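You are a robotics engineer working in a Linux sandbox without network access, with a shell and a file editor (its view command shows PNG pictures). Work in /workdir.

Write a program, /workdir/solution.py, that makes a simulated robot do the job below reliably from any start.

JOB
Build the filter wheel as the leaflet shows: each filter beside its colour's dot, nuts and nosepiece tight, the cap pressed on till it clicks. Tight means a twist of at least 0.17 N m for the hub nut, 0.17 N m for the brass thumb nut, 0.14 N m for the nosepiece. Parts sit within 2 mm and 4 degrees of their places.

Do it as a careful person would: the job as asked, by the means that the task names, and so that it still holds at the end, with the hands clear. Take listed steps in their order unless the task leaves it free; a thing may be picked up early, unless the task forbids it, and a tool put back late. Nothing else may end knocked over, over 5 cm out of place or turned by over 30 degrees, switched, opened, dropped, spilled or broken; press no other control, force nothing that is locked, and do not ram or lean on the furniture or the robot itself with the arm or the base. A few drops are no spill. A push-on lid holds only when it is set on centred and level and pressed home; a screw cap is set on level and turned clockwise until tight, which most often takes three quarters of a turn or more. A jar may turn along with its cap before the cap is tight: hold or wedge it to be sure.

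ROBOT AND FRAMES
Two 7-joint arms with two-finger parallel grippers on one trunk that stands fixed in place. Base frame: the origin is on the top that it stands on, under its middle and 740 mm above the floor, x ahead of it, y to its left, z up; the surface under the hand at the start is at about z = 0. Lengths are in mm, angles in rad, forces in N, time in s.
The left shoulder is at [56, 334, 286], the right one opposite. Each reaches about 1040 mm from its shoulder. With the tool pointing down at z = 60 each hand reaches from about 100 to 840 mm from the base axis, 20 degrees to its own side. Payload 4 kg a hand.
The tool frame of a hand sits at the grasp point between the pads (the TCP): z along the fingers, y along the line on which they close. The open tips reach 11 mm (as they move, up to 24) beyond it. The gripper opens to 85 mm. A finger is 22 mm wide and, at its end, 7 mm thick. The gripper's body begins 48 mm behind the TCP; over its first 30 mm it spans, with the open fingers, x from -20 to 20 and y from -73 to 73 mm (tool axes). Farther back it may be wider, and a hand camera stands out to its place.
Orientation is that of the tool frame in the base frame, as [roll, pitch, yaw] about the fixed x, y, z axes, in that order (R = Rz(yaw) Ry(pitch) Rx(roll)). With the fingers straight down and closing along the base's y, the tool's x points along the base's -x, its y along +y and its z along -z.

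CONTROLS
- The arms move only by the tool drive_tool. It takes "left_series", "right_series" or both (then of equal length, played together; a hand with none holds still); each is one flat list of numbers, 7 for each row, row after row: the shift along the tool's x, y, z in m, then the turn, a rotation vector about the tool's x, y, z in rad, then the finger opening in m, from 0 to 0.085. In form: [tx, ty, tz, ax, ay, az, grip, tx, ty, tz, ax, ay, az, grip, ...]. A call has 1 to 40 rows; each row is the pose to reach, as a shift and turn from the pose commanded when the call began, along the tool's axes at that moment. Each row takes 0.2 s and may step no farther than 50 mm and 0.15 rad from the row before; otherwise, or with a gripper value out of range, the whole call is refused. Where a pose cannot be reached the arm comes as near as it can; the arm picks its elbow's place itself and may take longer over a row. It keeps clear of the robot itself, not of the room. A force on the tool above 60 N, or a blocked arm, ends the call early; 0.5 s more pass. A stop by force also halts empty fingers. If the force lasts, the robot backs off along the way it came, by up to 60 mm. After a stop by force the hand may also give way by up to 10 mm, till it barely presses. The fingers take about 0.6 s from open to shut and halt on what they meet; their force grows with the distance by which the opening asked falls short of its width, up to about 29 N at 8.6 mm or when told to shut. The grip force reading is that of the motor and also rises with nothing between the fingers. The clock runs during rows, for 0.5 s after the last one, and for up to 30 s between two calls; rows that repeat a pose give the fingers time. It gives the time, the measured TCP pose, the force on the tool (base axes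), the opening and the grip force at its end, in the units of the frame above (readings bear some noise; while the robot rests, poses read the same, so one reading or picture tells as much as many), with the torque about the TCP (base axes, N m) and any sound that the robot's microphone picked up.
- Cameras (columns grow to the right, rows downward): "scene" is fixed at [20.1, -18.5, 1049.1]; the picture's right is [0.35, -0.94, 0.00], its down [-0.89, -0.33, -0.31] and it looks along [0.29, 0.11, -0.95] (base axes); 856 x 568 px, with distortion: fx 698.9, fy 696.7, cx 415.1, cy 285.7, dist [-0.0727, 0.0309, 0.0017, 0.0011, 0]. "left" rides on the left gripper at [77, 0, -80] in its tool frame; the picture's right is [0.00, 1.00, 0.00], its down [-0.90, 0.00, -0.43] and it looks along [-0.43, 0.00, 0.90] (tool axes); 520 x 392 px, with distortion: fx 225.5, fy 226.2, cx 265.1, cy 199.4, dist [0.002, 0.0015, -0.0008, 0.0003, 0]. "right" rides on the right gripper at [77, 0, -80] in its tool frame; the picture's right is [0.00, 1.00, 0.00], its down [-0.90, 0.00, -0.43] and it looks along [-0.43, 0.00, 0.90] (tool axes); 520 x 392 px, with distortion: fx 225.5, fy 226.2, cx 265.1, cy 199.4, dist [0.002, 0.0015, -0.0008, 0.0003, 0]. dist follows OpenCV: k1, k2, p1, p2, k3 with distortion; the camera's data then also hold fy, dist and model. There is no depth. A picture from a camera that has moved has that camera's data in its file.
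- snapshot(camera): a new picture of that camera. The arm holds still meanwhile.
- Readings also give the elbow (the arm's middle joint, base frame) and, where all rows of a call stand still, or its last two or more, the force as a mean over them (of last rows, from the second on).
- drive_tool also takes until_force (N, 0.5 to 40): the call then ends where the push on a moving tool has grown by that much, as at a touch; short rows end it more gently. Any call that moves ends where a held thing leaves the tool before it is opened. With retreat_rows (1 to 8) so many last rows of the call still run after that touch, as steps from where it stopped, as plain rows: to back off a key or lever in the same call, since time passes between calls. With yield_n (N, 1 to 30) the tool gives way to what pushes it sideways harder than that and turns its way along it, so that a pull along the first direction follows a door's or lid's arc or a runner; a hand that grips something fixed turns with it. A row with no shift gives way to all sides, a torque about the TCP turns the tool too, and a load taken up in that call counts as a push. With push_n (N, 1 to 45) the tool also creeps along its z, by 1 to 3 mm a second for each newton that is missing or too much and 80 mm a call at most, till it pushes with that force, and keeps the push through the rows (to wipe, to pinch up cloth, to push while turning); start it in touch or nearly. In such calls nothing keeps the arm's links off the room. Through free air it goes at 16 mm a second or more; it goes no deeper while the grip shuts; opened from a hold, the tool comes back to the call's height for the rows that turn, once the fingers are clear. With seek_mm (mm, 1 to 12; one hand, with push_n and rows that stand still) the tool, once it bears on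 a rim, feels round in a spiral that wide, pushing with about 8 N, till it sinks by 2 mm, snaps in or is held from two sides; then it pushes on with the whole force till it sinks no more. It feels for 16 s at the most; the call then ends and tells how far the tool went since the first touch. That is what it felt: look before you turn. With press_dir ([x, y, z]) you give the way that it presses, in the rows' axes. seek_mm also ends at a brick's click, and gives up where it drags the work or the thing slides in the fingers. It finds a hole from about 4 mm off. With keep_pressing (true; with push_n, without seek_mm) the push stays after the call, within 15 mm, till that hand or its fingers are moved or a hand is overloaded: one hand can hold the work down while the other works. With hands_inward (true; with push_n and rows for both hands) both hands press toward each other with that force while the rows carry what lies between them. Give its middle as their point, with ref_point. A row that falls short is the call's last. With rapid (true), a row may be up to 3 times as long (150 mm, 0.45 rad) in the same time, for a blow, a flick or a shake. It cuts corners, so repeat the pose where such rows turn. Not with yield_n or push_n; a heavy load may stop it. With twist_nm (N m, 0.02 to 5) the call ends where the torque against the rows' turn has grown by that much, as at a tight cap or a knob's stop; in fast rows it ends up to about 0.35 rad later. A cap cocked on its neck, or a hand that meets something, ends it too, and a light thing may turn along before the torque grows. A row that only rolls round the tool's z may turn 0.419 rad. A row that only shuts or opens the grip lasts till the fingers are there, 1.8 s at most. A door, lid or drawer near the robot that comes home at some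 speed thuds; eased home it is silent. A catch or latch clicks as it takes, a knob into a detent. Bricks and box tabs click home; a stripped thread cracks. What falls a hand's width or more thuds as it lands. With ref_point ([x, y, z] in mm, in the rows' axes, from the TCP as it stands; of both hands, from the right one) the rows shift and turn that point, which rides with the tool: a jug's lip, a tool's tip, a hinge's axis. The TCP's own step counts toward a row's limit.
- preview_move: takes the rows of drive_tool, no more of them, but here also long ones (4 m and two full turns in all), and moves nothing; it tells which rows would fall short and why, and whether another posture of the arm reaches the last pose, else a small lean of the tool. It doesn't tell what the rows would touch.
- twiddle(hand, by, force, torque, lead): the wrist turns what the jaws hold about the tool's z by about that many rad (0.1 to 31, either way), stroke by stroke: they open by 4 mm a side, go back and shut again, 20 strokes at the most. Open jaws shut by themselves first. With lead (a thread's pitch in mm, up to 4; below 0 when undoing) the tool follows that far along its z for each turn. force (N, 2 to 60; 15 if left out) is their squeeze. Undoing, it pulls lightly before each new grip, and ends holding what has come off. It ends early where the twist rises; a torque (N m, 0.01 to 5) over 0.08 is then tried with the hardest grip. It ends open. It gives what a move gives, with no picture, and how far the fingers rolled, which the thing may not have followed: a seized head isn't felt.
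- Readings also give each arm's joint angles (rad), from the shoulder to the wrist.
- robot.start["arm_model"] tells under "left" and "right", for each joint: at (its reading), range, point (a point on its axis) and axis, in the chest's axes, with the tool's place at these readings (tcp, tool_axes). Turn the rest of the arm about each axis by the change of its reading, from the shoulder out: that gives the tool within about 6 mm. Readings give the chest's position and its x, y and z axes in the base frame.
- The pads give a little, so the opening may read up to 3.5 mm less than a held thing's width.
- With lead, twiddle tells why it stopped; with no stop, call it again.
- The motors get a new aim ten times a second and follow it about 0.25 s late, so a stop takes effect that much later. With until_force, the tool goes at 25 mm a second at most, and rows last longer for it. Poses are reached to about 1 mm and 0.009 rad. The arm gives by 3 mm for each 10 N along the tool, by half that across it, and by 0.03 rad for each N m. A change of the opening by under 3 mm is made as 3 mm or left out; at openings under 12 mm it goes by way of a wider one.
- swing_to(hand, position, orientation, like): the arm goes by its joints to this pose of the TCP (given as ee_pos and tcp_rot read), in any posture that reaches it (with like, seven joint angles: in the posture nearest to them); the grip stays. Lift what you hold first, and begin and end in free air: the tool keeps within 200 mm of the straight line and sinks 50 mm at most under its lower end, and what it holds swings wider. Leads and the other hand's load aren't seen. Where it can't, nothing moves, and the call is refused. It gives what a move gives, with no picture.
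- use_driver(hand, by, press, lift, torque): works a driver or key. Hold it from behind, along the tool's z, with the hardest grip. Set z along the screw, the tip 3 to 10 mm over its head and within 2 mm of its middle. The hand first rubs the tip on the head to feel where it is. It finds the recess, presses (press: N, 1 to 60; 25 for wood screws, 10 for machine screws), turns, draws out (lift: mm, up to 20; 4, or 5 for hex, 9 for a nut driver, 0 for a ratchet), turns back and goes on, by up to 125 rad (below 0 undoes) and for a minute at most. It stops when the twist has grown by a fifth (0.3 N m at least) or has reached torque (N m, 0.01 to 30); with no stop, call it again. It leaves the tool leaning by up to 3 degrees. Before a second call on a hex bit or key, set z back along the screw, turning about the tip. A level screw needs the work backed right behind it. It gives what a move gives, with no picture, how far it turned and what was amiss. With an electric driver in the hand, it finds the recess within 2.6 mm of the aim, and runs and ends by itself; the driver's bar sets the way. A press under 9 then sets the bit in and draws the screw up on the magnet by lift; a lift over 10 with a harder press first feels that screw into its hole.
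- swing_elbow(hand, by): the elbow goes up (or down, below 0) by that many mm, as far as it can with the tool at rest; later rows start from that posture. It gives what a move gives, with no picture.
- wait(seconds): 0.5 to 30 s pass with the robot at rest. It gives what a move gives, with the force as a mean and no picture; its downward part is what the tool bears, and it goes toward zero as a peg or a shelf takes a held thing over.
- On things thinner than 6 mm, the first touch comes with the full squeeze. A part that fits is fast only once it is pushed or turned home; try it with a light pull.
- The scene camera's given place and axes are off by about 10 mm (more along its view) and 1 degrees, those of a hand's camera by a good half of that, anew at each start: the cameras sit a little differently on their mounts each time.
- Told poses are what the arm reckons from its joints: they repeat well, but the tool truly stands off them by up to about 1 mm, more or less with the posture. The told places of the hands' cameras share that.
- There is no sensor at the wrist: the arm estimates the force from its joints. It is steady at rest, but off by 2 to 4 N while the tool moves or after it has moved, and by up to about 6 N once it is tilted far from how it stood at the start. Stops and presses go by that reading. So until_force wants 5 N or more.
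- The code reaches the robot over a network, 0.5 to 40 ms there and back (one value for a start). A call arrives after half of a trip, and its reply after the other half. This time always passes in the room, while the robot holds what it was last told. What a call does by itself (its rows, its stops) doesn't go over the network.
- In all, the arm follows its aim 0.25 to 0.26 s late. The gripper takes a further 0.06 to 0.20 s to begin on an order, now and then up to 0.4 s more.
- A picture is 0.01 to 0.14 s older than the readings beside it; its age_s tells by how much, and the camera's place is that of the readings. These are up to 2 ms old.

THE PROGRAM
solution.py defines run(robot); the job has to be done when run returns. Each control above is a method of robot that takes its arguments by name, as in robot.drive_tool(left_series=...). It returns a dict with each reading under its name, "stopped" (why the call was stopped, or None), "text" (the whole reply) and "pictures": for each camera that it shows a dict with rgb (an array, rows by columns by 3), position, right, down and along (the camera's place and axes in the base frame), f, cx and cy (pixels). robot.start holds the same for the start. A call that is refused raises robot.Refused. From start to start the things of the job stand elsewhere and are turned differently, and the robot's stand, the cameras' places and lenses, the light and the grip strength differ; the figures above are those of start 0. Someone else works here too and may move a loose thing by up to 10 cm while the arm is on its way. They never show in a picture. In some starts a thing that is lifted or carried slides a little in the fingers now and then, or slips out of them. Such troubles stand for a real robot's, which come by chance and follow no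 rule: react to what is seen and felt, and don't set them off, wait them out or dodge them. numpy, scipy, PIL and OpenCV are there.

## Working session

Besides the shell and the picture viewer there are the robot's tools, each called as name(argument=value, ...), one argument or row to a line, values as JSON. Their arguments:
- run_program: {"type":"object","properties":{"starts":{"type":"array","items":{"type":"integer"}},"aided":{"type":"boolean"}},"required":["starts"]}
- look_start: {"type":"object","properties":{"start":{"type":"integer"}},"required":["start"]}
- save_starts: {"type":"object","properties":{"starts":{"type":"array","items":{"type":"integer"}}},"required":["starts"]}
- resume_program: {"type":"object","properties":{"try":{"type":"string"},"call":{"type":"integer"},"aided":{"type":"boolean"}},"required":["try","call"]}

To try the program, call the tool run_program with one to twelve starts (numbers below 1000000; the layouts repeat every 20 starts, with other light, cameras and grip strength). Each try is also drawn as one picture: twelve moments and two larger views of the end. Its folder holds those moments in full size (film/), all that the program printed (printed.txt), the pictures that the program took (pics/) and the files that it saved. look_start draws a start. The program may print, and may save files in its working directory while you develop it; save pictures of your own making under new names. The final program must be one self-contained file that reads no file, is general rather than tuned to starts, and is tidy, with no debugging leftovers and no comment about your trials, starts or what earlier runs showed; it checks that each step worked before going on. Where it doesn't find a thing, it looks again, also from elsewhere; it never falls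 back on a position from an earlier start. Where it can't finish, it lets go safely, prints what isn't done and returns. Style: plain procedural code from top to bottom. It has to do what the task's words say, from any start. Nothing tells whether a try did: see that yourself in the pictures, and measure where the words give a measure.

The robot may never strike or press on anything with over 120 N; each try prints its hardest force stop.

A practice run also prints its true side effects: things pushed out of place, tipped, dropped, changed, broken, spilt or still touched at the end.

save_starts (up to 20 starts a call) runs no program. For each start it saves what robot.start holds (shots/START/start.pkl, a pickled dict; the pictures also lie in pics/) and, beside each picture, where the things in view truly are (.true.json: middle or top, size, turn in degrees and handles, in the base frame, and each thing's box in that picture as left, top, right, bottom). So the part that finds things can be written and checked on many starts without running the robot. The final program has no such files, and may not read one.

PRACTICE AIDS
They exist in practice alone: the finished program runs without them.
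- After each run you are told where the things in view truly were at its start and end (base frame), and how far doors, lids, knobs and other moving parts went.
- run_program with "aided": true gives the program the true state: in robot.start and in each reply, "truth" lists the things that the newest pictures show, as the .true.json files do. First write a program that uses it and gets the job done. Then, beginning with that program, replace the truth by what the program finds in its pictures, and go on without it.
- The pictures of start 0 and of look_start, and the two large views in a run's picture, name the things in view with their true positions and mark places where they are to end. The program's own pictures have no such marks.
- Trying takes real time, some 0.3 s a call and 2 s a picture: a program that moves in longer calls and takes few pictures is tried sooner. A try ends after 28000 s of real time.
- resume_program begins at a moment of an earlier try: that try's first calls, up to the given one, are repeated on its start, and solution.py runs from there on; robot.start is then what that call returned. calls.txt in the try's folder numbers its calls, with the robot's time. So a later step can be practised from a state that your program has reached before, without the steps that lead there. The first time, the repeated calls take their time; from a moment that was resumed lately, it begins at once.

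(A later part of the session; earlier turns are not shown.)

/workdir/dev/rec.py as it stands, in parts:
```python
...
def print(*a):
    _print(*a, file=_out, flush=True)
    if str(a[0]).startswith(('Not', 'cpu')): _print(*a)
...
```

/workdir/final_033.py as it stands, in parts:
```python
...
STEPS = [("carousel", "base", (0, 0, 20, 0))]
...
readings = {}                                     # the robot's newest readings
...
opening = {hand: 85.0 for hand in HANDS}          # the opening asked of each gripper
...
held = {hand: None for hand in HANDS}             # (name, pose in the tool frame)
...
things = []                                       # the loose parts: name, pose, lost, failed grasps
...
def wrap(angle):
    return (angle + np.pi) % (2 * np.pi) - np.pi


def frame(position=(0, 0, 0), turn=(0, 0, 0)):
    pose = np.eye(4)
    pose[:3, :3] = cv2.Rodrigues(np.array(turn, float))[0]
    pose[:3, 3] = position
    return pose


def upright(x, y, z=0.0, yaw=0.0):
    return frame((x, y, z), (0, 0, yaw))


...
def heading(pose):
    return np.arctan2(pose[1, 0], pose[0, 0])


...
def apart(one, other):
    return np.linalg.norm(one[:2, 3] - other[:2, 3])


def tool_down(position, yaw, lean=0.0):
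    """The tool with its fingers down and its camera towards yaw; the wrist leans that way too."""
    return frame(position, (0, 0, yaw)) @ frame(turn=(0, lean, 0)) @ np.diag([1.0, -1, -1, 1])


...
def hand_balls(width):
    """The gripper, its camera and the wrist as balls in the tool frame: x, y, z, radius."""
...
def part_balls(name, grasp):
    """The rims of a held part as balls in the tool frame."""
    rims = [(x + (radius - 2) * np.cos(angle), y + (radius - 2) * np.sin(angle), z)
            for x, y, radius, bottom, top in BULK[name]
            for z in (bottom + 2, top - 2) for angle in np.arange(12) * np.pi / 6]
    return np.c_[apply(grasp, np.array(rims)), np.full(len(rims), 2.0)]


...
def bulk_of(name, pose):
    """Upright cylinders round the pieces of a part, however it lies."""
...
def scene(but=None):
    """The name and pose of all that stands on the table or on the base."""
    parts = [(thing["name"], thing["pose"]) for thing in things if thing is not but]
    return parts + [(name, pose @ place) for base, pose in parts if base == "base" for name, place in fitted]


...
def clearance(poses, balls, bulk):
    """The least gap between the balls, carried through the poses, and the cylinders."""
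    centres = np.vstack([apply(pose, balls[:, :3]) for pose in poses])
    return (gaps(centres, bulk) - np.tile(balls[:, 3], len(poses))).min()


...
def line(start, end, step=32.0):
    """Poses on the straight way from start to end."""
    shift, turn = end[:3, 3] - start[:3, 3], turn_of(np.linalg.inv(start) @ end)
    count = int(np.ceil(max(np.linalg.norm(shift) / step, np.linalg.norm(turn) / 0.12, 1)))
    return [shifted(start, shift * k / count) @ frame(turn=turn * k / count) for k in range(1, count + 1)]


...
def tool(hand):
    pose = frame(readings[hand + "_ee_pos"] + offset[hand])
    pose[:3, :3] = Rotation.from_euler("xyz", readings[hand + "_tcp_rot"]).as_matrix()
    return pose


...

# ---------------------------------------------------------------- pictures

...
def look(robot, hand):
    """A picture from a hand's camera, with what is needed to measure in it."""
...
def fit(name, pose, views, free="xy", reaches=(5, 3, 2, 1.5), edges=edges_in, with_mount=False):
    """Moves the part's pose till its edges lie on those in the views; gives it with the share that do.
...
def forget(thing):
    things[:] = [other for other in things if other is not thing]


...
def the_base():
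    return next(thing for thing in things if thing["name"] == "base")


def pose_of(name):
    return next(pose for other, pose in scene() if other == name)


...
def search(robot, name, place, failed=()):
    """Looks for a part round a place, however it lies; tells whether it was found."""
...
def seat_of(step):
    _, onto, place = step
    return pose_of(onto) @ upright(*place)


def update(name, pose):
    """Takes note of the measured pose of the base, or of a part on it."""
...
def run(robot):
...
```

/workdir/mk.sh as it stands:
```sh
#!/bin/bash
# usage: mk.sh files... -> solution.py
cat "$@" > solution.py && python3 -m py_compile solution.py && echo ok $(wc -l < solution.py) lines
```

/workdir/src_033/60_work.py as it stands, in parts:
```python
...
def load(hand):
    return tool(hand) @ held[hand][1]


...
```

```bash
cd /workdir; python3 - <<'E'
import json,glob
import numpy as np
np.set_printoptions(precision=2,suppress=True)
for n in (272,274,282,284,287,292,294,302,304,306,308,311,315,317,363,365):
    f=glob.glob(f'runs/034_start144/pics/{n:03d}_*.json')
    if not f: continue
    d=json.load(open(f[0])); print(f[0][-15:], {k:(np.array(v) if isinstance(v,list) else v) for k,v in d.items() if k in('position','right','along','time_s','age_s')})
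E
grep -n snapshot runs/034_start144/calls.txt | awk -F: '{print $2}' | awk '{printf "%s ", $1}'; echo; cat runs/034_start144/printed.txt
```

```text
s/272_left.json {'position': array([ 356.6, -123.6,  168.3]), 'right': array([-0.69, -0.72, -0.  ]), 'along': array([-0.31,  0.3 , -0.9 ]), 'age_s': 0.084}
s/274_left.json {'position': array([313.7, -79.9, 192.7]), 'right': array([-0.69, -0.72,  0.  ]), 'along': array([-0.31,  0.3 , -0.9 ]), 'age_s': 0.092}
s/282_left.json {'position': array([ 237.1, -400.3,  177.6]), 'right': array([-0.75, -0.66, -0.  ]), 'along': array([-0.28,  0.32, -0.9 ]), 'age_s': 0.111}
s/284_left.json {'position': array([ 237.4, -401.5,  124.6]), 'right': array([-0.75, -0.66, -0.  ]), 'along': array([-0.28,  0.32, -0.9 ]), 'age_s': 0.104}
s/287_left.json {'position': array([ 237.2, -401.5,  109.2]), 'right': array([-0.75, -0.66,  0.  ]), 'along': array([-0.29,  0.32, -0.9 ]), 'age_s': 0.084}
s/292_left.json {'position': array([ 274.3, -115. ,  178.8]), 'right': array([-1.  ,  0.02,  0.01]), 'along': array([ 0.  ,  0.44, -0.9 ]), 'age_s': 0.108}
s/294_left.json {'position': array([ 273.4, -174.1,  163.7]), 'right': array([-1.  ,  0.01,  0.01]), 'along': array([-0.  ,  0.43, -0.9 ]), 'age_s': 0.079}
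s/302_left.json {'position': array([ 273.1, -173.8,  183.6]), 'right': array([-1.  ,  0.01,  0.01]), 'along': array([ 0.  ,  0.43, -0.9 ]), 'age_s': 0.106}
s/304_left.json {'position': array([ 273.8, -114.5,  207.8]), 'right': array([-1.  ,  0.01, -0.  ]), 'along': array([ 0.01,  0.43, -0.9 ]), 'age_s': 0.091}
s/306_left.json {'position': array([ 234. , -260.8,  175.8]), 'right': array([-0.97, -0.26,  0.  ]), 'along': array([-0.11,  0.42, -0.9 ]), 'age_s': 0.101}
s/308_left.json {'position': array([ 250.6, -319.4,  122.8]), 'right': array([-0.97, -0.26,  0.  ]), 'along': array([-0.11,  0.42, -0.9 ]), 'age_s': 0.106}
s/311_left.json {'position': array([ 249.8, -320.1,  106.8]), 'right': array([-0.97, -0.26, -0.  ]), 'along': array([-0.11,  0.42, -0.9 ]), 'age_s': 0.085}
s/315_left.json {'position': array([ 281.4, -112.8,  175.4]), 'right': array([-0.87, -0.49, -0.  ]), 'along': array([-0.21,  0.38, -0.9 ]), 'age_s': 0.088}
s/317_left.json {'position': array([ 311.7, -165. ,  172.1]), 'right': array([-0.87, -0.49, -0.  ]), 'along': array([-0.21,  0.38, -0.9 ]), 'age_s': 0.104}
s/363_left.json {'position': array([ 314. , -163.3,  193.2]), 'right': array([-0.86, -0.51,  0.  ]), 'along': array([-0.22,  0.37, -0.9 ]), 'age_s': 0.11}
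s/365_left.json {'position': array([ 281.9, -111.9,  217.9]), 'right': array([-0.87, -0.5 , -0.01]), 'along': array([-0.21,  0.38, -0.9 ]), 'age_s': 0.095}
5 7 9 11 14 16 18 20 23 25 27 29 32 34 36 38 42 44 46 48 52 54 56 58 62 64 67 71 73 81 83 85 87 90 93 95 101 103 106 108 111 114 116 124 126 129 131 134 138 140 145 147 149 151 154 157 159 166 168 173 175 179 183 187 191 194 197 201 203 206 209 211 216 218 221 223 226 229 231 239 241 244 248 250 253 257 259 267 269 271 273 276 279 281 321 323 326 328 331 334 336 343 345 347 349 352 355 357 408 410 412 414 417 422 424 500 502 506 508 511 515 517 555 557 561 563 566 570 572 582 584 
The filter wheel is built.
```

```bash
cd /workdir; ./mk.sh src/[1-6]*.py dev/rec.py
```

```text
ok 1834 lines
```

run_program(
  starts=[144],
  aided=true,
)

```text
start 144: the program ran to its end; ended at 1561 s after 549 calls; force stops 0; side effects: none; picture: runs/035_start144/film.png
truly, at the start (base frame, mm): drive base middle [274.0, -99.0, 31.0], turned -46.0 degrees; filter carousel middle [502.0, 328.0, 9.0], turned -85.0 degrees; red filter middle [267.0, 138.0, 8.0], turned -17.0 degrees; orange filter middle [346.0, 41.0, 8.0], turned -175.0 degrees; yellow filter middle [321.0, 322.0, 8.0], turned -122.0 degrees; green filter middle [389.0, 148.0, 8.0], turned -73.0 degrees; blue filter middle [91.0, 224.0, 8.0], turned 57.0 degrees; purple filter middle [349.0, 247.0, 8.0], turned 41.0 degrees; black keeper plate middle [186.0, -345.0, 7.0], turned -3.0 degrees; red wheel cover middle [466.0, -187.0, 24.0], turned -86.0 degrees; hub nut middle [230.0, -247.0, 6.0], turned -94.0 degrees; brass thumb nut middle [347.0, -241.0, 6.0], turned 43.0 degrees; brass thumb nut middle [338.0, -289.0, 6.0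], turned -76.0 degrees; nosepiece middle [381.0, 383.0, 20.0], turned -66.0 degrees; yellow dust cap middle [641.0, -319.0, 7.0], turned 177.0 degrees; filter wheel leaflet middle [659.0, 0.0, 133.0], turned -90.0 degrees
truly, at the end (base frame, mm): drive base middle [273.0, -99.0, 31.0], turned -46.0 degrees; red filter middle [244.0, -126.0, 29.0], turned -32.0 degrees; black keeper plate middle [274.0, -98.0, 44.0], turned -50.0 degrees; red wheel cover middle [274.0, -98.0, 42.0], turned -46.0 degrees; brass thumb nut middle [324.0, -150.0, 52.0], turned -27.0 degrees; brass thumb nut middle [223.0, -47.0, 52.0], turned 30.0 degrees; nosepiece middle [245.0, -126.0, 67.0], turned 159.0 degrees; yellow dust cap middle [245.0, -126.0, 83.0], turned -78.0 degrees
cpu 76.8
```

```bash
cd /workdir; md5sum solution.py final_033.py; ls runs/035_start144; grep -n -A40 '===== keeper' runs/035_start144/debug.txt | cut -c1-220 | head -90
```

```text
d66efa51af922a3b8605cda941acf780  solution.py
30e6802535c396782021ec80754f4502  final_033.py
calls.txt
debug.txt
film
film.png
log.pkl
pics
printed.txt
solution.py
states.pkl
137:[234] ===== keeper left 5.8 lean 0.0 twist 0.54 spot None
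138-[238]  look1 [ 186.59 -344.81    0.      0.      0.     -3.32] 0.75
139-[240]    z keeper [ 186.72 -344.49   -0.36] 0.0
140-[240]  look2 [ 186.78 -344.56   -0.18    0.      0.     -3.24] 0.7
141-[242]  shut keeper 21.1 41.6
142-[246]  ref1 base [273.91 -98.05   0.     0.     0.   -45.52] 0.92
143-[246]    in hand [-0.14 -0.09  0.   -0.   -0.    0.05] 0.68 21.1
144-[248]    z base [273.88 -98.    -0.31] 0.0
145-[248]  ref2 base [273.87 -98.    -0.15   0.     0.   -45.6 ] 0.84
146-[248]    in hand [-0.31 -0.01  0.   -0.   -0.    0.04] 0.38 21.1
147-[249]    lined up 1 [-0.32  0.03 15.08 -0.08 -0.08  0.13]
148-   #250 drive_tool t=454.0 stopped in row 15 (left hand): force
149-[250]  down 0 [ 0.18 -0.03  0.28 -0.08 -0.08  0.13] [0.6, -0.5, 3.1]
150-[255]  placed keeper [-0.17  0.63 -1.07  0.    0.   -0.07] 0.24
151-[255] state kept
152-[255] None
153-[255] ===== hub nut left 3.02 lean 0.0 twist -0.02 spot None
154-[257]  look1 [ 230.91 -245.94    0.      0.      0.      0.  ] 0.83
155-[259]    z hub nut [ 230.35 -245.95    0.11] 0.0
156-[259]  look2 [ 230.32 -245.94    0.06    0.      0.      0.  ] 0.71
157-[261]  shut hub nut 21.6 41.8
158-[265]  ref1 base [274.   -97.78   0.     0.     0.   -45.56] 0.93
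159-[265]    in hand [ 0.03 -0.6   0.    0.    0.   -0.  ] 0.6 21.6
160-[267]    z base [273.94 -97.82  -1.12] 0.0
161-[267]  ref2 base [273.92 -97.86  -0.56   0.     0.   -45.64] 0.96
162-[267]    in hand [ 0.06 -0.22  0.    0.   -0.   -0.  ] 0.72 21.6
163-[268]    lined up 1 [-0.1   0.34 12.02  0.   -0.   60.48]
164-   #269 drive_tool t=475.8 stopped in row 5 (left hand): force
165-[269]  down 0 [-0.01  0.18  7.02  0.03 -0.11 60.48] [0.8, -1.7, 3.8]
166-   #270 twiddle t=502.1 fingers rolled: 6.283 | strokes: 3
167-[271]  ran down 6.28 False 6.17 Y-77.0/-46.0
168-   #272 twiddle t=531.8 fingers rolled: 6.283 | strokes: 3
169-[273]  ran down 6.28 False 5.32 Y-76.0/-46.0
170-   #274 twiddle t=564.5 fingers rolled: 6.283 | strokes: 3
171-[275]  ran down 6.28 False 4.47 Y-75.0/-46.0
172-   #276 twiddle t=594.1 fingers rolled: 6.283 | strokes: 3
173-[277]  ran down 6.28 False 3.62 Y-76.0/-46.0
174-   #278 twiddle t=623.8 fingers rolled: 6.283 | strokes: 3
175-[279]  ran down 6.28 False 2.77 Y-76.0/-46.0
176-   #280 twiddle t=662.0 fingers rolled: 5.62 | strokes: 4 | stopped: the twist at the wrist rose to the torque asked for
177-[281]  ran down 5.62 True 2.01 Y-69.0/-46.0
```

```bash
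cd /workdir; python3 - <<'E'
import pickle, numpy as np
np.set_printoptions(precision=1,suppress=True,linewidth=200)
L=pickle.load(open('runs/035_start144/log.pkl','rb'))
for i in range(246,312):
    n,kw,d=L[i]
    if isinstance(d,str): continue
    t={x['name']:x for x in d.get('truth') or []}
    k=t.get('black keeper plate'); b=t.get('drive base'); c=t.get('filter carousel')
    f=lambda x: None if x is None else (x['centre'], x['yaw'])
    print(i,n,np.array(d.get('left_ee_pos',[0,0,0])), d.get('left_opening'), 'K',f(k),'B',f(b),'C',f(c))
E
```

```text
246 snapshot [0 0 0] None K ([275.0, -38.0, 76.0], -46.0) B ([274.0, -99.0, 31.0], -46.0) C ([273.0, -99.0, 29.0], -46.0)
247 drive_tool [272.7 -98.5  82.5] 21.1 K ([272.0, -98.0, 61.0], -46.0) B ([274.0, -99.0, 31.0], -46.0) C ([273.0, -99.0, 29.0], -46.0)
248 snapshot [0 0 0] None K ([272.0, -98.0, 61.0], -46.0) B ([274.0, -99.0, 31.0], -46.0) C ([273.0, -99.0, 29.0], -46.0)
249 drive_tool [273.5 -98.   81.3] 21.1 K ([273.0, -98.0, 59.0], -46.0) B ([274.0, -99.0, 31.0], -46.0) C ([273.0, -99.0, 29.0], -46.0)
250 drive_tool [273.8 -98.4  66.5] 21.1 K ([274.0, -98.0, 45.0], -46.0) B ([274.0, -99.0, 31.0], -46.0) C ([273.0, -99.0, 29.0], -46.0)
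251 drive_tool [273.8 -98.4  66.4] 29.5 K ([274.0, -98.0, 45.0], -46.0) B ([274.0, -99.0, 31.0], -46.0) C ([273.0, -99.0, 29.0], -46.0)
252 drive_tool [273.4 -97.2 101.4] 29.5 K ([274.0, -98.0, 45.0], -46.0) B ([274.0, -99.0, 31.0], -46.0) C ([273.0, -99.0, 29.0], -46.0)
253 snapshot [0 0 0] None K ([274.0, -98.0, 45.0], -46.0) B ([274.0, -99.0, 31.0], -46.0) C ([273.0, -99.0, 29.0], -46.0)
254 drive_tool [275.5 -38.4 125.8] 29.5 K ([274.0, -98.0, 45.0], -46.0) B ([274.0, -99.0, 31.0], -46.0) C ([273.0, -99.0, 29.0], -46.0)
255 snapshot [0 0 0] None K ([274.0, -98.0, 45.0], -46.0) B ([274.0, -99.0, 31.0], -46.0) C ([273.0, -99.0, 29.0], -46.0)
256 drive_tool [ 214.6 -187.2   95.4] 42.4 K ([274.0, -98.0, 45.0], -46.0) B ([274.0, -99.0, 31.0], -46.0) C ([273.0, -99.0, 29.0], -46.0)
257 snapshot [0 0 0] None K ([274.0, -98.0, 45.0], -46.0) B ([274.0, -99.0, 31.0], -46.0) C ([273.0, -99.0, 29.0], -46.0)
258 drive_tool [ 231.2 -246.    41. ] 42.4 K ([274.0, -98.0, 45.0], -46.0) B ([274.0, -99.0, 31.0], -46.0) C ([273.0, -99.0, 29.0], -46.0)
259 snapshot [0 0 0] None K ([274.0, -98.0, 45.0], -46.0) B ([274.0, -99.0, 31.0], -46.0) C ([273.0, -99.0, 29.0], -46.0)
260 drive_tool [ 230.  -246.3   26.3] 42.4 K ([274.0, -98.0, 45.0], -46.0) B ([274.0, -99.0, 31.0], -46.0) C ([273.0, -99.0, 29.0], -46.0)
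261 drive_tool [ 230.  -246.4   26.5] 21.6 K ([274.0, -98.0, 45.0], -46.0) B ([274.0, -99.0, 31.0], -46.0) C ([273.0, -99.0, 29.0], -46.0)
262 snapshot [0 0 0] None K ([274.0, -98.0, 45.0], -46.0) B ([274.0, -99.0, 31.0], -46.0) C ([273.0, -99.0, 29.0], -46.0)
263 drive_tool [ 230.2 -246.5   41.6] 21.6 K ([274.0, -98.0, 45.0], -46.0) B ([274.0, -99.0, 31.0], -46.0) C ([273.0, -99.0, 29.0], -46.0)
264 drive_tool [244.9 -45.8  95.3] 21.6 K ([274.0, -99.0, 45.0], -50.0) B ([274.0, -99.0, 31.0], -46.0) C ([273.0, -99.0, 29.0], -46.0)
265 snapshot [0 0 0] None K ([274.0, -99.0, 45.0], -50.0) B ([274.0, -99.0, 31.0], -46.0) C ([273.0, -99.0, 29.0], -46.0)
266 drive_tool [273.4 -98.3  91.6] 21.6 K ([274.0, -99.0, 45.0], -50.0) B ([274.0, -99.0, 31.0], -46.0) C ([273.0, -99.0, 29.0], -46.0)
267 snapshot [0 0 0] None K ([274.0, -99.0, 45.0], -50.0) B ([274.0, -99.0, 31.0], -46.0) C ([273.0, -99.0, 29.0], -46.0)
268 drive_tool [274.2 -97.8  88.4] 21.6 K ([274.0, -99.0, 45.0], -50.0) B ([274.0, -99.0, 31.0], -46.0) C ([273.0, -99.0, 29.0], -46.0)
269 drive_tool [274.1 -98.   83.4] 21.6 K ([274.0, -98.0, 45.0], -50.0) B ([274.0, -99.0, 31.0], -46.0) C ([273.0, -99.0, 29.0], -46.0)
270 twiddle [274.9 -99.   83. ] 32.3 K ([274.0, -98.0, 45.0], -50.0) B ([274.0, -99.0, 31.0], -46.0) C ([274.0, -99.0, 29.0], -46.0)
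271 drive_tool [274.5 -98.1  82.2] 32.3 K ([274.0, -98.0, 45.0], -50.0) B ([274.0, -99.0, 31.0], -46.0) C ([274.0, -99.0, 29.0], -46.0)
272 twiddle [274.6 -98.2  81.5] 32.3 K ([274.0, -98.0, 45.0], -50.0) B ([274.0, -99.0, 31.0], -46.0) C ([274.0, -99.0, 29.0], -46.0)
273 drive_tool [273.8 -97.6  81.4] 32.3 K ([274.0, -98.0, 45.0], -50.0) B ([274.0, -99.0, 31.0], -46.0) C ([274.0, -99.0, 29.0], -46.0)
274 twiddle [274.5 -98.4  80.2] 32.3 K ([274.0, -98.0, 45.0], -50.0) B ([274.0, -99.0, 31.0], -46.0) C ([274.0, -99.0, 29.0], -46.0)
275 drive_tool [273.4 -97.7  81.4] 32.3 K ([274.0, -98.0, 45.0], -50.0) B ([274.0, -99.0, 31.0], -46.0) C ([274.0, -99.0, 29.0], -46.0)
276 twiddle [274.7 -98.6  80.7] 32.3 K ([274.0, -98.0, 45.0], -50.0) B ([274.0, -99.0, 31.0], -46.0) C ([273.0, -99.0, 29.0], -46.0)
277 drive_tool [273.3 -97.9  80.3] 32.3 K ([274.0, -98.0, 45.0], -50.0) B ([274.0, -99.0, 31.0], -46.0) C ([273.0, -99.0, 29.0], -46.0)
278 twiddle [274.8 -98.5  79.1] 32.3 K ([274.0, -98.0, 45.0], -50.0) B ([274.0, -99.0, 31.0], -46.0) C ([273.0, -99.0, 29.0], -46.0)
279 drive_tool [273.4 -98.2  79.6] 32.3 K ([274.0, -98.0, 45.0], -50.0) B ([274.0, -99.0, 31.0], -46.0) C ([273.0, -99.0, 29.0], -46.0)
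280 twiddle [275.  -98.   78.8] 32.3 K ([274.0, -98.0, 45.0], -50.0) B ([274.0, -98.0, 31.0], -46.0) C ([274.0, -99.0, 29.0], -46.0)
281 drive_tool [274.1 -98.   78.8] 32.3 K ([274.0, -98.0, 45.0], -50.0) B ([274.0, -98.0, 31.0], -46.0) C ([274.0, -99.0, 29.0], -46.0)
282 twiddle [274.6 -98.2  78.7] 32.3 K ([274.0, -98.0, 44.0], -50.0) B ([274.0, -98.0, 31.0], -46.0) C ([274.0, -99.0, 29.0], -46.0)
283 drive_tool [273.8 -98.1  78.7] 32.3 K ([274.0, -98.0, 44.0], -50.0) B ([274.0, -98.0, 31.0], -46.0) C ([274.0, -99.0, 29.0], -46.0)
284 drive_tool [274.2 -97.5  78.4] 32.3 K ([274.0, -98.0, 44.0], -50.0) B ([274.0, -98.0, 31.0], -46.0) C ([274.0, -99.0, 29.0], -46.0)
285 drive_tool [274.1 -97.7  78.5] 22.0 K ([274.0, -98.0, 44.0], -50.0) B ([274.0, -98.0, 31.0], -46.0) C ([274.0, -99.0, 29.0], -46.0)
286 drive_tool [274.2 -97.7  78.5] 21.6 K ([274.0, -98.0, 44.0], -50.0) B ([274.0, -98.0, 31.0], -46.0) C ([274.0, -99.0, 29.0], -46.0)
287 drive_tool [274.4 -97.9  78.4] 22.0 K ([274.0, -98.0, 44.0], -50.0) B ([274.0, -98.0, 31.0], -46.0) C ([274.0, -99.0, 29.0], -46.0)
288 drive_tool [274.4 -97.8  78.4] 31.6 K ([274.0, -98.0, 44.0], -50.0) B ([274.0, -98.0, 31.0], -46.0) C ([274.0, -99.0, 29.0], -46.0)
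289 drive_tool [273.6 -98.   78.2] 31.6 K ([274.0, -98.0, 44.0], -50.0) B ([274.0, -98.0, 31.0], -46.0) C ([274.0, -99.0, 29.0], -46.0)
290 drive_tool [273.9 -97.6  78.3] 22.0 K ([274.0, -98.0, 44.0], -50.0) B ([274.0, -98.0, 31.0], -46.0) C ([274.0, -99.0, 29.0], -46.0)
291 drive_tool [273.9 -97.5  78.2] 21.1 K ([274.0, -98.0, 44.0], -50.0) B ([274.0, -98.0, 31.0], -46.0) C ([274.0, -99.0, 29.0], -46.0)
292 drive_tool [274.1 -97.6  78.2] 21.6 K ([274.0, -98.0, 44.0], -50.0) B ([274.0, -98.0, 31.0], -46.0) C ([274.0, -99.0, 29.0], -46.0)
293 drive_tool [274.  -97.6  78.2] 32.3 K ([274.0, -98.0, 44.0], -50.0) B ([274.0, -98.0, 31.0], -46.0) C ([274.0, -99.0, 29.0], -46.0)
294 drive_tool [273.7 -97.9  78.6] 32.3 K ([274.0, -98.0, 44.0], -50.0) B ([274.0, -98.0, 31.0], -46.0) C ([274.0, -99.0, 29.0], -46.0)
295 drive_tool [273.9 -97.6  78.6] 22.0 K ([274.0, -98.0, 44.0], -50.0) B ([274.0, -98.0, 31.0], -46.0) C ([274.0, -99.0, 29.0], -46.0)
296 drive_tool [274.2 -97.8  78.5] 21.6 K ([274.0, -98.0, 44.0], -50.0) B ([274.0, -98.0, 31.0], -46.0) C ([274.0, -99.0, 29.0], -46.0)
297 drive_tool [274.2 -97.9  78.5] 22.0 K ([274.0, -98.0, 44.0], -50.0) B ([274.0, -98.0, 31.0], -46.0) C ([274.0, -99.0, 29.0], -46.0)
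298 drive_tool [274.3 -97.9  78.4] 31.6 K ([274.0, -98.0, 44.0], -50.0) B ([274.0, -98.0, 31.0], -46.0) C ([274.0, -99.0, 29.0], -46.0)
299 drive_tool [273.8 -97.6  78.8] 31.6 K ([274.0, -98.0, 44.0], -50.0) B ([274.0, -98.0, 31.0], -46.0) C ([274.0, -99.0, 29.0], -46.0)
300 drive_tool [274.  -97.4  78.9] 22.0 K ([274.0, -98.0, 44.0], -50.0) B ([274.0, -98.0, 31.0], -46.0) C ([274.0, -99.0, 29.0], -46.0)
301 drive_tool [274.2 -97.8  78.8] 21.6 K ([274.0, -98.0, 44.0], -50.0) B ([274.0, -98.0, 31.0], -46.0) C ([274.0, -99.0, 29.0], -46.0)
302 drive_tool [274.2 -97.9  78.8] 22.0 K ([274.0, -98.0, 44.0], -50.0) B ([274.0, -98.0, 31.0], -46.0) C ([274.0, -99.0, 29.0], -46.0)
303 drive_tool [274.2 -97.8  78.7] 31.6 K ([274.0, -98.0, 44.0], -50.0) B ([274.0, -98.0, 31.0], -46.0) C ([274.0, -99.0, 29.0], -46.0)
304 drive_tool [274.1 -97.9  78.6] 31.6 K ([274.0, -98.0, 44.0], -50.0) B ([274.0, -98.0, 31.0], -46.0) C ([274.0, -99.0, 29.0], -46.0)
305 drive_tool [273.9 -97.9 111.5] 31.6 K ([274.0, -98.0, 44.0], -50.0) B ([274.0, -98.0, 31.0], -46.0) C ([274.0, -99.0, 29.0], -46.0)
306 snapshot [0 0 0] None K ([274.0, -98.0, 44.0], -50.0) B ([274.0, -98.0, 31.0], -46.0) C ([274.0, -99.0, 29.0], -46.0)
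307 drive_tool [244.8 -45.  136.2] 31.6 K ([274.0, -98.0, 44.0], -50.0) B ([274.0, -98.0, 31.0], -46.0) C ([274.0, -99.0, 29.0], -46.0)
308 snapshot [0 0 0] None K ([274.0, -98.0, 44.0], -50.0) B ([274.0, -98.0, 31.0], -46.0) C ([274.0, -99.0, 29.0], -46.0)
309 drive_tool [291.6 489.5 339.6] 31.6 K ([274.0, -98.0, 44.0], -50.0) B ([274.0, -98.0, 31.0], -46.0) C ([274.0, -99.0, 29.0], -46.0)
310 drive_tool [291.8 489.3 339.5] 31.6 K ([274.0, -98.0, 44.0], -50.0) B ([274.0, -98.0, 31.0], -46.0) C ([274.0, -99.0, 29.0], -46.0)
311 snapshot [0 0 0] None K ([274.0, -98.0, 44.0], -50.0) B ([274.0, -98.0, 31.0], -46.0) C ([274.0, -99.0, 29.0], -46.0)
```

```bash
cd /workdir; cat > /tmp/c264.py <<'E'
import pickle, numpy as np, sys
from scipy.spatial.transform import Rotation
src=open('final_033.py').read()
exec(src)
np.set_printoptions(precision=1,suppress=True,linewidth=200)
L=pickle.load(open('runs/035_start144/log.pkl','rb'))
S=pickle.load(open('runs/035_start144/states.pkl','rb'))
st=pickle.loads(S[255])
for k,v in st.items():
    g=globals()[k]
    if isinstance(g,dict): g.update(v)
    else: g[:]=v
readings.update(L[263][2])
T=tool('left')
rows_=np.array(L[264][1]['left_series']).reshape(-1,7)
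nut=[t for t in things if t['name']=='hub nut'][0]
readings.update(L[261][2]); grasp=np.linalg.inv(tool('left'))@upright(230.3,-245.9,0)
forget(nut); held['left']=('hub nut',grasp); print('opening',rows_[0,6])
opening['left']=rows_[0,6]*1000
print([(n,p[:3,3]) for n,p in scene()])
kb=bulk_of('keeper',pose_of('keeper')); print(kb)
prev=T
for r in rows_:
    P=T@frame(r[:3]*1000,r[3:6])
    n=P@grasp
    print(P[:3,3],round(np.degrees(heading(P))),'nut foot',n[:3,3],'r',round(apart(n,pose_of('keeper'))),
      'gap nut',round(clearance([P],part_balls('hub nut',grasp),kb),1),'hand22',round(clearance([P],hand_balls(22),kb),1), 'mid', round(min(clearance([p],np.vstack([hand_balls(22),part_balls('hub nut',grasp)]),kb) for p in line(prev,P,2)),1))
    prev=P
print(L[264][2]['text'][:600], L[263][2]['time_s'], L[264][2]['time_s'])
E
python3 /tmp/c264.py
```

```text
opening 0.0
[('base', array([273.9, -98. ,   0. ])), ('cover', array([ 466.5, -185.9,    0. ])), ('nosepiece', array([379.5, 384.2,   0. ])), ('thumb nut', array([ 337.8, -287.7,    0. ])), ('thumb nut', array([ 347.3, -239.9,    0. ])), ('cap', array([ 641.7, -317.4,    0. ])), ('carousel', array([273.8, -98.6,  19.9])), ('red filter', array([ 245.7, -126.2,   21. ])), ('orange filter', array([ 284.2, -136.9,   20.9])), ('yellow filter', array([ 312.7, -108.8,   20.9])), ('purple filter', array([234.7, -89.4,  20.8])), ('blue filter', array([262.4, -60.3,  20.9])), ('green filter', array([301.4, -68.9,  21.1])), ('keeper', array([273.9, -98. ,  37.8]))]
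[[273.9 -98.   56.   37.8  40.8]
 [273.9 -98.   11.   40.8  50.8]]
[ 223.9 -226.5   41.6] -74 nut foot [ 224.2 -226.    15.1] r 137 gap nut 71.7 hand22 59.2 mid 59.2
[ 217.7 -206.7   40.2] -74 nut foot [ 218.  -206.2   13.7] r 122 gap nut 56.8 hand22 43.1 mid 43.1
[ 211.8 -187.5   40.2] -73 nut foot [ 212.  -187.    13.7] r 108 gap nut 44.0 hand22 29.3 mid 29.3
[ 206.4 -169.    40.2] -72 nut foot [ 206.7 -168.5   13.7] r 97 gap nut 34.0 hand22 19.3 mid 19.3
[ 201.9 -151.6   52.2] -71 nut foot [ 202.2 -151.1   25.7] r 89 gap nut 22.4 hand22 12.9 mid 12.9
[ 198.3 -135.3   52.2] -70 nut foot [ 198.6 -134.8   25.7] r 84 gap nut 17.2 hand22 8.2 mid 8.2
[ 195.9 -120.4   52.2] -70 nut foot [ 196.1 -119.9   25.7] r 81 gap nut 14.2 hand22 5.4 mid 5.4
[ 194.7 -106.9   52.2] -69 nut foot [ 194.9 -106.4   25.7] r 79 gap nut 12.7 hand22 3.2 mid 3.2
[194.8 -95.   52.2] -68 nut foot [195.  -94.4  25.7] r 79 gap nut 12.4 hand22 2.6 mid 2.5
[196.3 -84.6  58.1] -67 nut foot [196.5 -84.   31.6] r 79 gap nut 11.8 hand22 1.8 mid 1.7
[199.  -75.7  73.2] -66 nut foot [199.3 -75.2  46.7] r 78 gap nut 15.3 hand22 10.0 mid 1.8
[203.1 -68.3  93.2] -65 nut foot [203.3 -67.8  66.7] r 77 gap nut 29.1 hand22 28.9 mid 11.6
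[208.2 -62.3  95.2] -65 nut foot [208.4 -61.7  68.7] r 75 gap nut 30.1 hand22 30.7 mid 29.2
[214.3 -57.5  95.2] -64 nut foot [214.5 -56.9  68.7] r 72 gap nut 29.2 hand22 30.5 mid 29.2
[221.2 -53.6  95.2] -63 nut foot [221.4 -53.1  68.7] r 69 gap nut 28.2 hand22 30.3 mid 28.2
[228.7 -50.6  95.2] -62 nut foot [228.9 -50.1  68.7] r 66 gap nut 27.6 hand22 30.2 mid 27.6
[236.6 -48.2  95.2] -61 nut foot [236.8 -47.6  68.7] r 63 gap nut 27.4 hand22 30.2 mid 27.4
[244.5 -46.1  95.2] -61 nut foot [244.7 -45.5  68.7] r 60 gap nut 27.4 hand22 30.1 mid 27.4
[244.5 -46.1  95.2] -61 nut foot [244.7 -45.5  68.7] r 60 gap nut 27.4 hand22 30.1 mid 27.4
time_s: 471.3
left_ee_pos: [244.9, -45.8, 95.3]
left_tcp_rot: [-3.14, 0.003, -1.054]
left_wrist_force: [-0.2, -0.8, 1.8]
left_wrist_torque: [0.06, -0.05, 0.09]
left_opening: 21.6
left_gripper_force: 41.6
left_joint angles: [1.269, 0.548, 0.222, 1.904, -0.173, 0.712, 0.106]
left_elbow: [131.2, 120.9, 644.0]
right_ee_pos: [339.2, -410.0, 340.4]
right_tcp_rot: [3.14, 0.004, -0.002]
right_wrist_force: [-1.0, 0.0, 0.4]
right_wrist_torque: [-0.05, -0.2, 0.06]
right_opening: 29.3
right_gripper_force: 0.1
right_joint angles: [-0.108, -0.049, 0.164, 1.798, 0.01, 1.393, 0.269]
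right_elbow: [39.9, -332.8 466.8 471.3
```

```bash
cd /workdir; cat dev/sub.py; grep -n "opening\[hand\]" src/*.py; ls runs/*/log.pkl | wc -l; ls -d runs/0{24,25,27,28,29,30,31,32,35}_*/ 2>/dev/null | tr '\n' ' '; echo; ls runs/*/log.pkl | sed 's/runs.//; s/.log.pkl//' | tail -60 | tr '\n' ' '
```

```text
def sub(f,a,b,n=1):
    s=open('/workdir/'+f).read(); assert s.count(a)>=1,(f,a); open('/workdir/'+f,'w').write(s.replace(a,b) if n==0 else s.replace(a,b,n))
def cut(f,a,b,new):
    s=open('/workdir/'+f).read(); i=s.index(a); j=s.index(b,i) if b else len(s); open('/workdir/'+f,'w').write(s[:i]+new+s[j:])
src/20_plan.py:138:    balls = hand_balls(opening[hand])
src/20_plan.py:178:    balls, pieces = hand_balls(opening[hand]), bulk_of(name, pose @ grasp)
src/30_move.py:23:        series += [*(step[:3, 3] / 1000), *turn_of(step), opening[hand] / 1000]
src/30_move.py:44:    opening[hand] = float(np.clip(width, 0, 85))
src/50_know.py:138:                if opening[hand] < 85:
src/60_work.py:19:        grasp, wide = np.linalg.inv(tool(hand)) @ thing["pose"], opening[hand]
src/60_work.py:37:    opening[hand] = width + WIDER
src/60_work.py:147:    opening[hand] = width + 12
src/60_work.py:231:    opening[hand], turned = GRIP[name][0] + 10, float(reply["fingers rolled"])
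src/60_work.py:323:    opening[hand] = width + LOOSER
114
runs/024_start100/ runs/024_start101/ runs/024_start102/ runs/024_start103/ runs/024_start96/ runs/024_start97/ runs/024_start98/ runs/024_start99/ runs/025_start100/ runs/025_start101/ runs/025_start102/ runs/025_start104/ runs/025_start96/ runs/025_start97/ runs/025_start98/ runs/025_start99/ runs/027_start115/ runs/027_start116/ runs/027_start117/ runs/027_start118/ runs/027_start119/ runs/027_start120/ runs/027_start121/ runs/027_start122/ runs/027_start123/ runs/027_start124/ runs/028_start116/ runs/029_start116/ runs/030_start116/ runs/031_start101/ runs/031_start102/ runs/031_start116/ runs/031_start97/ runs/031_start99/ runs/032_start101/ runs/032_start116/ runs/032_start96/ runs/032_start97/ runs/032_start99/ runs/035_start144/ 
019_start66 019_start67 019_start68 019_start69 019_start70 019_start71 019_start72 019_start73 019_start74 019_start75 020_start65 020_start68 020_start71 021_start76 021_start77 021_start78 021_start79 021_start80 021_start81 021_start82 021_start83 022_start84 022_start85 022_start86 022_start87 022_start88 022_start89 023_start90 023_start91 023_start92 023_start93 023_start94 023_start95 024_start100 024_start101 024_start102 024_start103 024_start96 024_start97 024_start98 024_start99 025_start100 025_start101 025_start102 025_start104 025_start96 025_start97 025_start98 025_start99 031_start101 031_start102 031_start116 031_start97 031_start99 032_start101 032_start116 032_start96 032_start97 032_start99 035_start144 
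```

```bash
cd /workdir; cat > dev/kp.py <<'E'
import pickle, numpy as np, sys, re, glob, os
from multiprocessing import Pool
exec(open('final_033.py').read())
np.set_printoptions(precision=1,suppress=True,linewidth=200)
class R:
    def __init__(s,d): s.d=d
    def snapshot(s,camera):
        p=dict(s.d['pictures'][camera]); p['rgb']=cv2.imdecode(p['rgb'],1); return {'pictures':{camera:p}}
def one(run):
  try:
    L=pickle.load(open(run+'log.pkl','rb')); S=pickle.load(open(run+'states.pkl','rb')); txt=open(run+'debug.txt').read()
    ms=list(re.finditer(r'\[(\d+)\] ===== hub nut (\w+)',txt))
    if not ms: return run+' none'
    m=ms[-1]; i0=int(m[1]); hand=m[2]; rest=txt[m.end():]
    i1=int(re.search(r'\[(\d+)\]  ref1',rest)[1]); r2=re.search(r'\[(\d+)\]  ref2 base \[([^\]]*)\]',rest); i2=int(r2[1]); b=np.array(r2[2].split(),float)
    i3=int(re.search(r'\[(\d+)\]  placed hub',rest)[1])
    for k,v in pickle.loads(S[max(k for k in S if k<=i0)]).items():
        g=globals()[k]
        if isinstance(g,dict): g.update(v)
        else: g[:]=v
    things[:]=[t for t in things if t['name']!='hub nut']
    the_base()['pose']=upright(*b[:3],np.radians(b[5]))
    def view(i,hold):
        j=i-1
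        while 'left_ee_pos' not in L[j][2]: j-=1
        readings.update(L[j][2]); held[hand]=('hub nut',np.linalg.inv(tool_down((0,0,26.3),0))) if hold else None
        return look(R(L[i][2]),hand)
    vs=[view(i1,1),view(i2,1)]; after=[view(i3-2,0),view(i3,0)]
    seat=pose_of('keeper'); out=[]
    for v in (vs[:1],vs[1:],vs,after):
        p,s=fit('keeper',seat,v,'xy',(8,5,3,1.5)); out.append('%5.1f (%.2f)'%(np.degrees(wrap(heading(p)-heading(seat))),s))
    t={x['name']:x for x in L[i1][2].get('truth') or []}
    tr=(t['black keeper plate']['yaw']-t['drive base']['yaw']) if 'black keeper plate' in t and 'drive base' in t else None
    return run[5:]+' '+' | '.join(out)+' truth %s'%tr
  except Exception as e: return run+' ERR '+repr(e)
runs=sorted(r[:-10] for r in glob.glob('runs/0[23]*/states.pkl') if int(r[5:8])>=21)
with Pool(os.cpu_count()) as p:
    for s in p.imap(one,runs): print(s,flush=True)
E
nproc; time python3 dev/kp.py
```

```text
2
runs/021_start76/ none
runs/021_start77/ none
runs/021_start78/ none
runs/021_start79/ none
runs/021_start80/ none
runs/021_start81/ none
runs/021_start82/ none
runs/021_start83/ none
runs/022_start84/ none
runs/022_start86/ none
runs/022_start87/ none
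runs/022_start88/ none
runs/022_start89/ none
runs/023_start90/ none
runs/023_start91/ none
runs/023_start92/ none
runs/023_start93/ none
runs/023_start94/ none
runs/023_start95/ none
024_start100/  -0.4 (0.32) |  -0.2 (0.50) |  -0.3 (0.40) |  -0.2 (0.34) truth 0.0
024_start101/   0.0 (0.29) |  -0.5 (0.44) |  -0.2 (0.35) |  -0.2 (0.34) truth 0.0
024_start102/  -0.3 (0.29) |  -0.5 (0.45) |  -0.4 (0.34) |  -0.5 (0.32) truth 0.0
024_start103/   0.0 (0.35) |   0.1 (0.45) |   0.1 (0.39) |  -0.1 (0.38) truth 0.0
runs/024_start96/ ERR TypeError("'NoneType' object is not subscriptable")
runs/024_start97/ ERR TypeError("'NoneType' object is not subscriptable")
024_start98/  -0.2 (0.28) |  -0.4 (0.42) |  -0.3 (0.35) |  -0.6 (0.35) truth 0.0
runs/024_start99/ ERR TypeError("'NoneType' object is not subscriptable")
025_start100/   0.3 (0.31) |   0.3 (0.30) |   0.3 (0.31) |  -0.1 (0.16) truth 0.0
025_start101/   0.2 (0.25) |  -0.2 (0.33) |   0.1 (0.29) |  -0.5 (0.24) truth 0.0
025_start102/  -0.3 (0.32) |  -0.4 (0.47) |  -0.2 (0.38) |  -0.6 (0.34) truth 0.0
025_start104/  -0.5 (0.26) |  -0.6 (0.39) |  -0.5 (0.32) |  -0.8 (0.22) truth 0.0
025_start96/  -0.3 (0.39) |  -0.1 (0.49) |  -0.2 (0.44) |  -0.1 (0.36) truth -1.0
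025_start97/  -0.3 (0.28) |   0.0 (0.41) |  -0.1 (0.33) |  -0.3 (0.25) truth 0.0
025_start98/  -0.2 (0.32) |   0.0 (0.42) |  -0.2 (0.38) |  -0.5 (0.35) truth 0.0
025_start99/   0.7 (0.18) |  -1.7 (0.23) |  -0.1 (0.19) |  -0.3 (0.17) truth 0.0
031_start101/  -0.0 (0.27) |  -0.3 (0.37) |  -0.1 (0.32) |  -0.1 (0.24) truth 0.0
031_start102/   0.1 (0.36) |   0.2 (0.44) |   0.2 (0.40) |  -0.2 (0.36) truth 0.0
031_start116/  -0.0 (0.36) |   0.2 (0.40) |  -0.0 (0.37) |  -0.2 (0.26) truth 0.0
031_start97/  -0.1 (0.29) |   0.3 (0.39) |   0.1 (0.32) |  -0.4 (0.27) truth 0.0
031_start99/   0.5 (0.19) |  -1.6 (0.25) |   0.2 (0.21) |  -0.5 (0.15) truth 0.0
032_start101/   0.2 (0.23) |  -0.9 (0.28) |   0.1 (0.25) |  -0.0 (0.25) truth 0.0
032_start116/   0.2 (0.33) |   0.2 (0.40) |   0.1 (0.33) |  -0.2 (0.24) truth 0.0
032_start96/  -0.2 (0.40) |   0.2 (0.48) |   0.0 (0.42) |  -0.4 (0.34) truth 0.0
032_start97/   0.1 (0.25) |   0.7 (0.37) |   0.4 (0.30) |   0.4 (0.23) truth 0.0
032_start99/   0.7 (0.20) |  -1.4 (0.23) |   0.4 (0.20) |  -0.8 (0.14) truth 1.0
035_start144/  -4.1 (0.26) |  -4.1 (0.38) |  -4.0 (0.32) |  -4.3 (0.21) truth -4.0
real	0m5.072s
user	0m7.298s
sys	0m1.751s
```

```bash
cd /workdir; ls dev; grep -l restore dev/* *.sh; for f in $(grep -l "b64encode" dev/* *.sh); do echo "## $f"; cat $f; done; grep -h " carousel \[" runs/0{27,31,32,35}*/debug.txt | grep -v "placed\|ref\|found\| z " | head -30
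```

```text
G.pkl
a1.py
a2.py
a3.py
a4.py
a5.py
b1.py
b2.py
b3.py
c1.py
chk.py
chk2.py
chk3.py
chk4.py
crop.py
dropA.py
e1.py
e2.py
e3.py
e4.py
e5.py
e6.py
ed.py
ed2.py
ed3.py
ev.py
f1.py
f2.py
f3.py
fast.py
fin.py
g1.py
g2.py
geo.py
kin.py
kp.py
lf.py
lib.py
lib0.py
lint.py
logs.py
mix.py
mont.py
off.py
ortho.py
p1.py
p2.py
r1.py
rec.py
s1.py
s2.py
st.py
stat.py
state.py
sub.py
t1.py
t2.py
t3.py
t4.py
t5.py
t6.py
t7.py
t8.py
t9.py
throw.py
tidy.py
tidy2.py
tq.py
tq2.py
tq3.py
tr.py
tw.py
x1.py
x2.py
dev/rec.py
dev/x2.py
## dev/st.py
import sys,pickle,base64
S=pickle.load(open(f'/workdir/runs/{sys.argv[1]}/states.pkl','rb'))
print('STATE=%r'%base64.b64encode(S[int(sys.argv[2])]).decode())
[209]  carousel [ 0.2  -0.54  0.1   0.    0.   -0.18] 0.8
[187]  carousel [-0.06 -0.74 -0.38  0.    0.   -0.07] 0.77
[233]  carousel [-0.04 -0.29 -0.14  0.    0.   -0.08] 0.81
[244]  carousel [ 0.47 -0.64 -0.2   0.    0.   -0.12] 0.74
[258]  carousel [ 0.24 -0.61 -0.2   0.    0.   -0.09] 0.75
[220]  carousel [-0.39 -0.28  0.17  0.    0.   -0.18] 0.95
[203]  carousel [ 0.26 -1.08 -0.    0.    0.    0.03] 0.81
[238]  carousel [ 0.01 -0.27 -0.32  0.    0.    0.59] 0.86
[190]  carousel [ 0.13 -0.18 -0.12  0.    0.    0.09] 0.91
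[206]  carousel [ 0.36 -0.18 -0.24  0.    0.    0.48] 0.67
[220]  carousel [ 0.3  -0.15 -0.24  0.    0.   -0.71] 0.69
[239]  carousel [ 0.5  -0.25 -0.24  0.    0.   -0.18] 0.75
[253]  carousel [ 0.23 -0.55 -0.1   0.    0.    0.14] 0.92
[234]  carousel [ 0.33 -0.45 -0.08  0.    0.   -0.1 ] 0.96grep: runs/027*/debug.txt: No such file or directory
```

```bash
cd /workdir; cat > dev/kp2.py <<'E'
import pickle, numpy as np, sys, re, glob, os
from multiprocessing import Pool
exec(open('final_033.py').read())
np.set_printoptions(precision=1,suppress=True,linewidth=200)
class R:
    def __init__(s,d): s.d=d
    def snapshot(s,camera):
        p=dict(s.d['pictures'][camera]); p['rgb']=cv2.imdecode(p['rgb'],1); return {'pictures':{camera:p}}
def one(run):
  try:
    L=pickle.load(open(run+'log.pkl','rb')); S=pickle.load(open(run+'states.pkl','rb')); txt=open(run+'debug.txt').read()
    ms=list(re.finditer(r'\[(\d+)\] ===== keeper (\w+)',txt))
    if not ms: return run+' none'
    m=ms[-1]; i0=int(m[1]); hand=m[2]; rest=txt[m.end():]
    i1=int(re.search(r'\[(\d+)\]  ref1',rest)[1]); r2=re.search(r'\[(\d+)\]  ref2 base \[([^\]]*)\]',rest); i2=int(r2[1]); b=np.array(r2[2].split(),float)
    for k,v in pickle.loads(S[max(k for k in S if k<=i0)]).items():
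        g=globals()[k]
        if isinstance(g,dict): g.update(v)
        else: g[:]=v
    things[:]=[t for t in things if t['name']!='keeper']
    the_base()['pose']=upright(*b[:3],np.radians(b[5]))
    def view(i,hold):
        j=i-1
        while 'left_ee_pos' not in L[j][2]: j-=1
        readings.update(L[j][2]); held[hand]=('keeper',np.linalg.inv(tool_down((0,0,28.3),0))) if hold else None
        return look(R(L[i][2]),hand)
    vs=[view(i1,1),view(i2,1)]
    seat=seat_of(STEPS[0]); out=[]
    for v in (vs[:1],vs[1:],vs):
        p,s=fit('carousel',pose_of('carousel'),v,'xy',(8,5,3,1.5)); out.append('%5.1f (%.2f)'%(np.degrees(wrap(heading(p)-heading(seat))),s))
    t={x['name']:x for x in L[i1][2].get('truth') or []}
    tr=(t['filter carousel']['yaw']-t['drive base']['yaw']) if 'filter carousel' in t and 'drive base' in t else None
    return run[5:]+' '+' | '.join(out)+' truth %s'%tr
  except Exception as e: return run+' ERR '+repr(e)
runs=sorted(r[:-10] for r in glob.glob('runs/0[23]*/states.pkl') if int(r[5:8])>=24)
with Pool(os.cpu_count()) as p:
    for s in p.imap(one,runs): print(s,flush=True)
E
python3 dev/kp2.py; cat dev/x2.py | head -30
```

```text
024_start100/   0.2 (0.83) |  -0.7 (0.85) |   0.4 (0.84) truth 0.0
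024_start101/  -0.2 (0.81) |   0.5 (0.85) |  -0.1 (0.85) truth 0.0
024_start102/   0.3 (0.76) |  -0.3 (0.85) |   0.1 (0.77) truth 0.0
024_start103/  -0.0 (0.78) |   0.3 (0.85) |  -0.2 (0.82) truth 0.0
024_start96/   0.3 (0.78) |  -1.7 (0.83) |   0.1 (0.73) truth 0.0
024_start97/  -0.3 (0.72) |  -0.1 (0.82) |  -0.2 (0.72) truth 0.0
024_start98/   0.6 (0.69) |   0.3 (0.85) |   0.7 (0.73) truth 0.0
024_start99/   0.5 (0.71) |   2.1 (0.86) |   0.5 (0.77) truth 0.0
025_start100/   0.5 (0.82) |  -1.3 (0.85) |   0.7 (0.84) truth 0.0
025_start101/  -0.2 (0.80) |  -0.5 (0.85) |  -0.2 (0.84) truth 0.0
025_start102/   0.5 (0.75) |  -0.8 (0.85) |   0.8 (0.78) truth 0.0
025_start104/   0.2 (0.80) |   1.5 (0.84) |   0.3 (0.82) truth 0.0
025_start96/  -0.2 (0.68) |  -1.0 (0.85) |  -0.4 (0.75) truth 0.0
025_start97/  -0.5 (0.67) |  -0.2 (0.85) |  -1.1 (0.72) truth 0.0
025_start98/   0.7 (0.69) |  -0.1 (0.86) |   0.8 (0.76) truth 0.0
025_start99/   0.7 (0.62) |  -0.4 (0.86) |   1.0 (0.66) truth 0.0
031_start101/  -0.4 (0.78) |   0.4 (0.85) |  -0.4 (0.82) truth 0.0
031_start102/   0.7 (0.73) |   0.5 (0.85) |   0.3 (0.80) truth 0.0
031_start116/  -0.4 (0.72) |  -1.4 (0.86) |  -0.7 (0.78) truth 0.0
031_start97/  -0.9 (0.75) |  -1.2 (0.83) |  -1.0 (0.79) truth 0.0
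031_start99/   0.7 (0.67) |   2.2 (0.86) |   0.9 (0.74) truth 0.0
032_start101/  -0.4 (0.78) |   1.5 (0.83) |  -0.5 (0.80) truth 0.0
032_start116/   2.0 (0.66) |  -3.6 (0.85) |   2.0 (0.72) truth 0.0
032_start96/  -0.2 (0.73) |   1.1 (0.85) |  -0.1 (0.80) truth 0.0
032_start97/  -0.2 (0.65) |  -0.7 (0.84) |  -0.3 (0.73) truth 0.0
032_start99/   0.3 (0.68) |   1.4 (0.86) |   0.4 (0.72) truth 0.0
035_start144/   1.0 (0.67) |   2.8 (0.86) |   1.2 (0.74) truth 0.0
def run(robot):
    restore(STATE); note(robot.start)
    step = STEPS[13]
    hand, seat = prepare(robot, step)
    keep()
    for f in (10, 18, 26, 35, 45):
        drive(robot, hand, [tool(hand)] * 8, push_n=f)
        dbg(' pushed', f, pz(np.linalg.inv(seat) @ tool(hand) @ held[hand][1]), readings[hand + '_wrist_force'])
        in_hand(look(robot, hand))
        if 'click' in readings['text']: break
    release(robot, hand, step, seat)
    keep()
```

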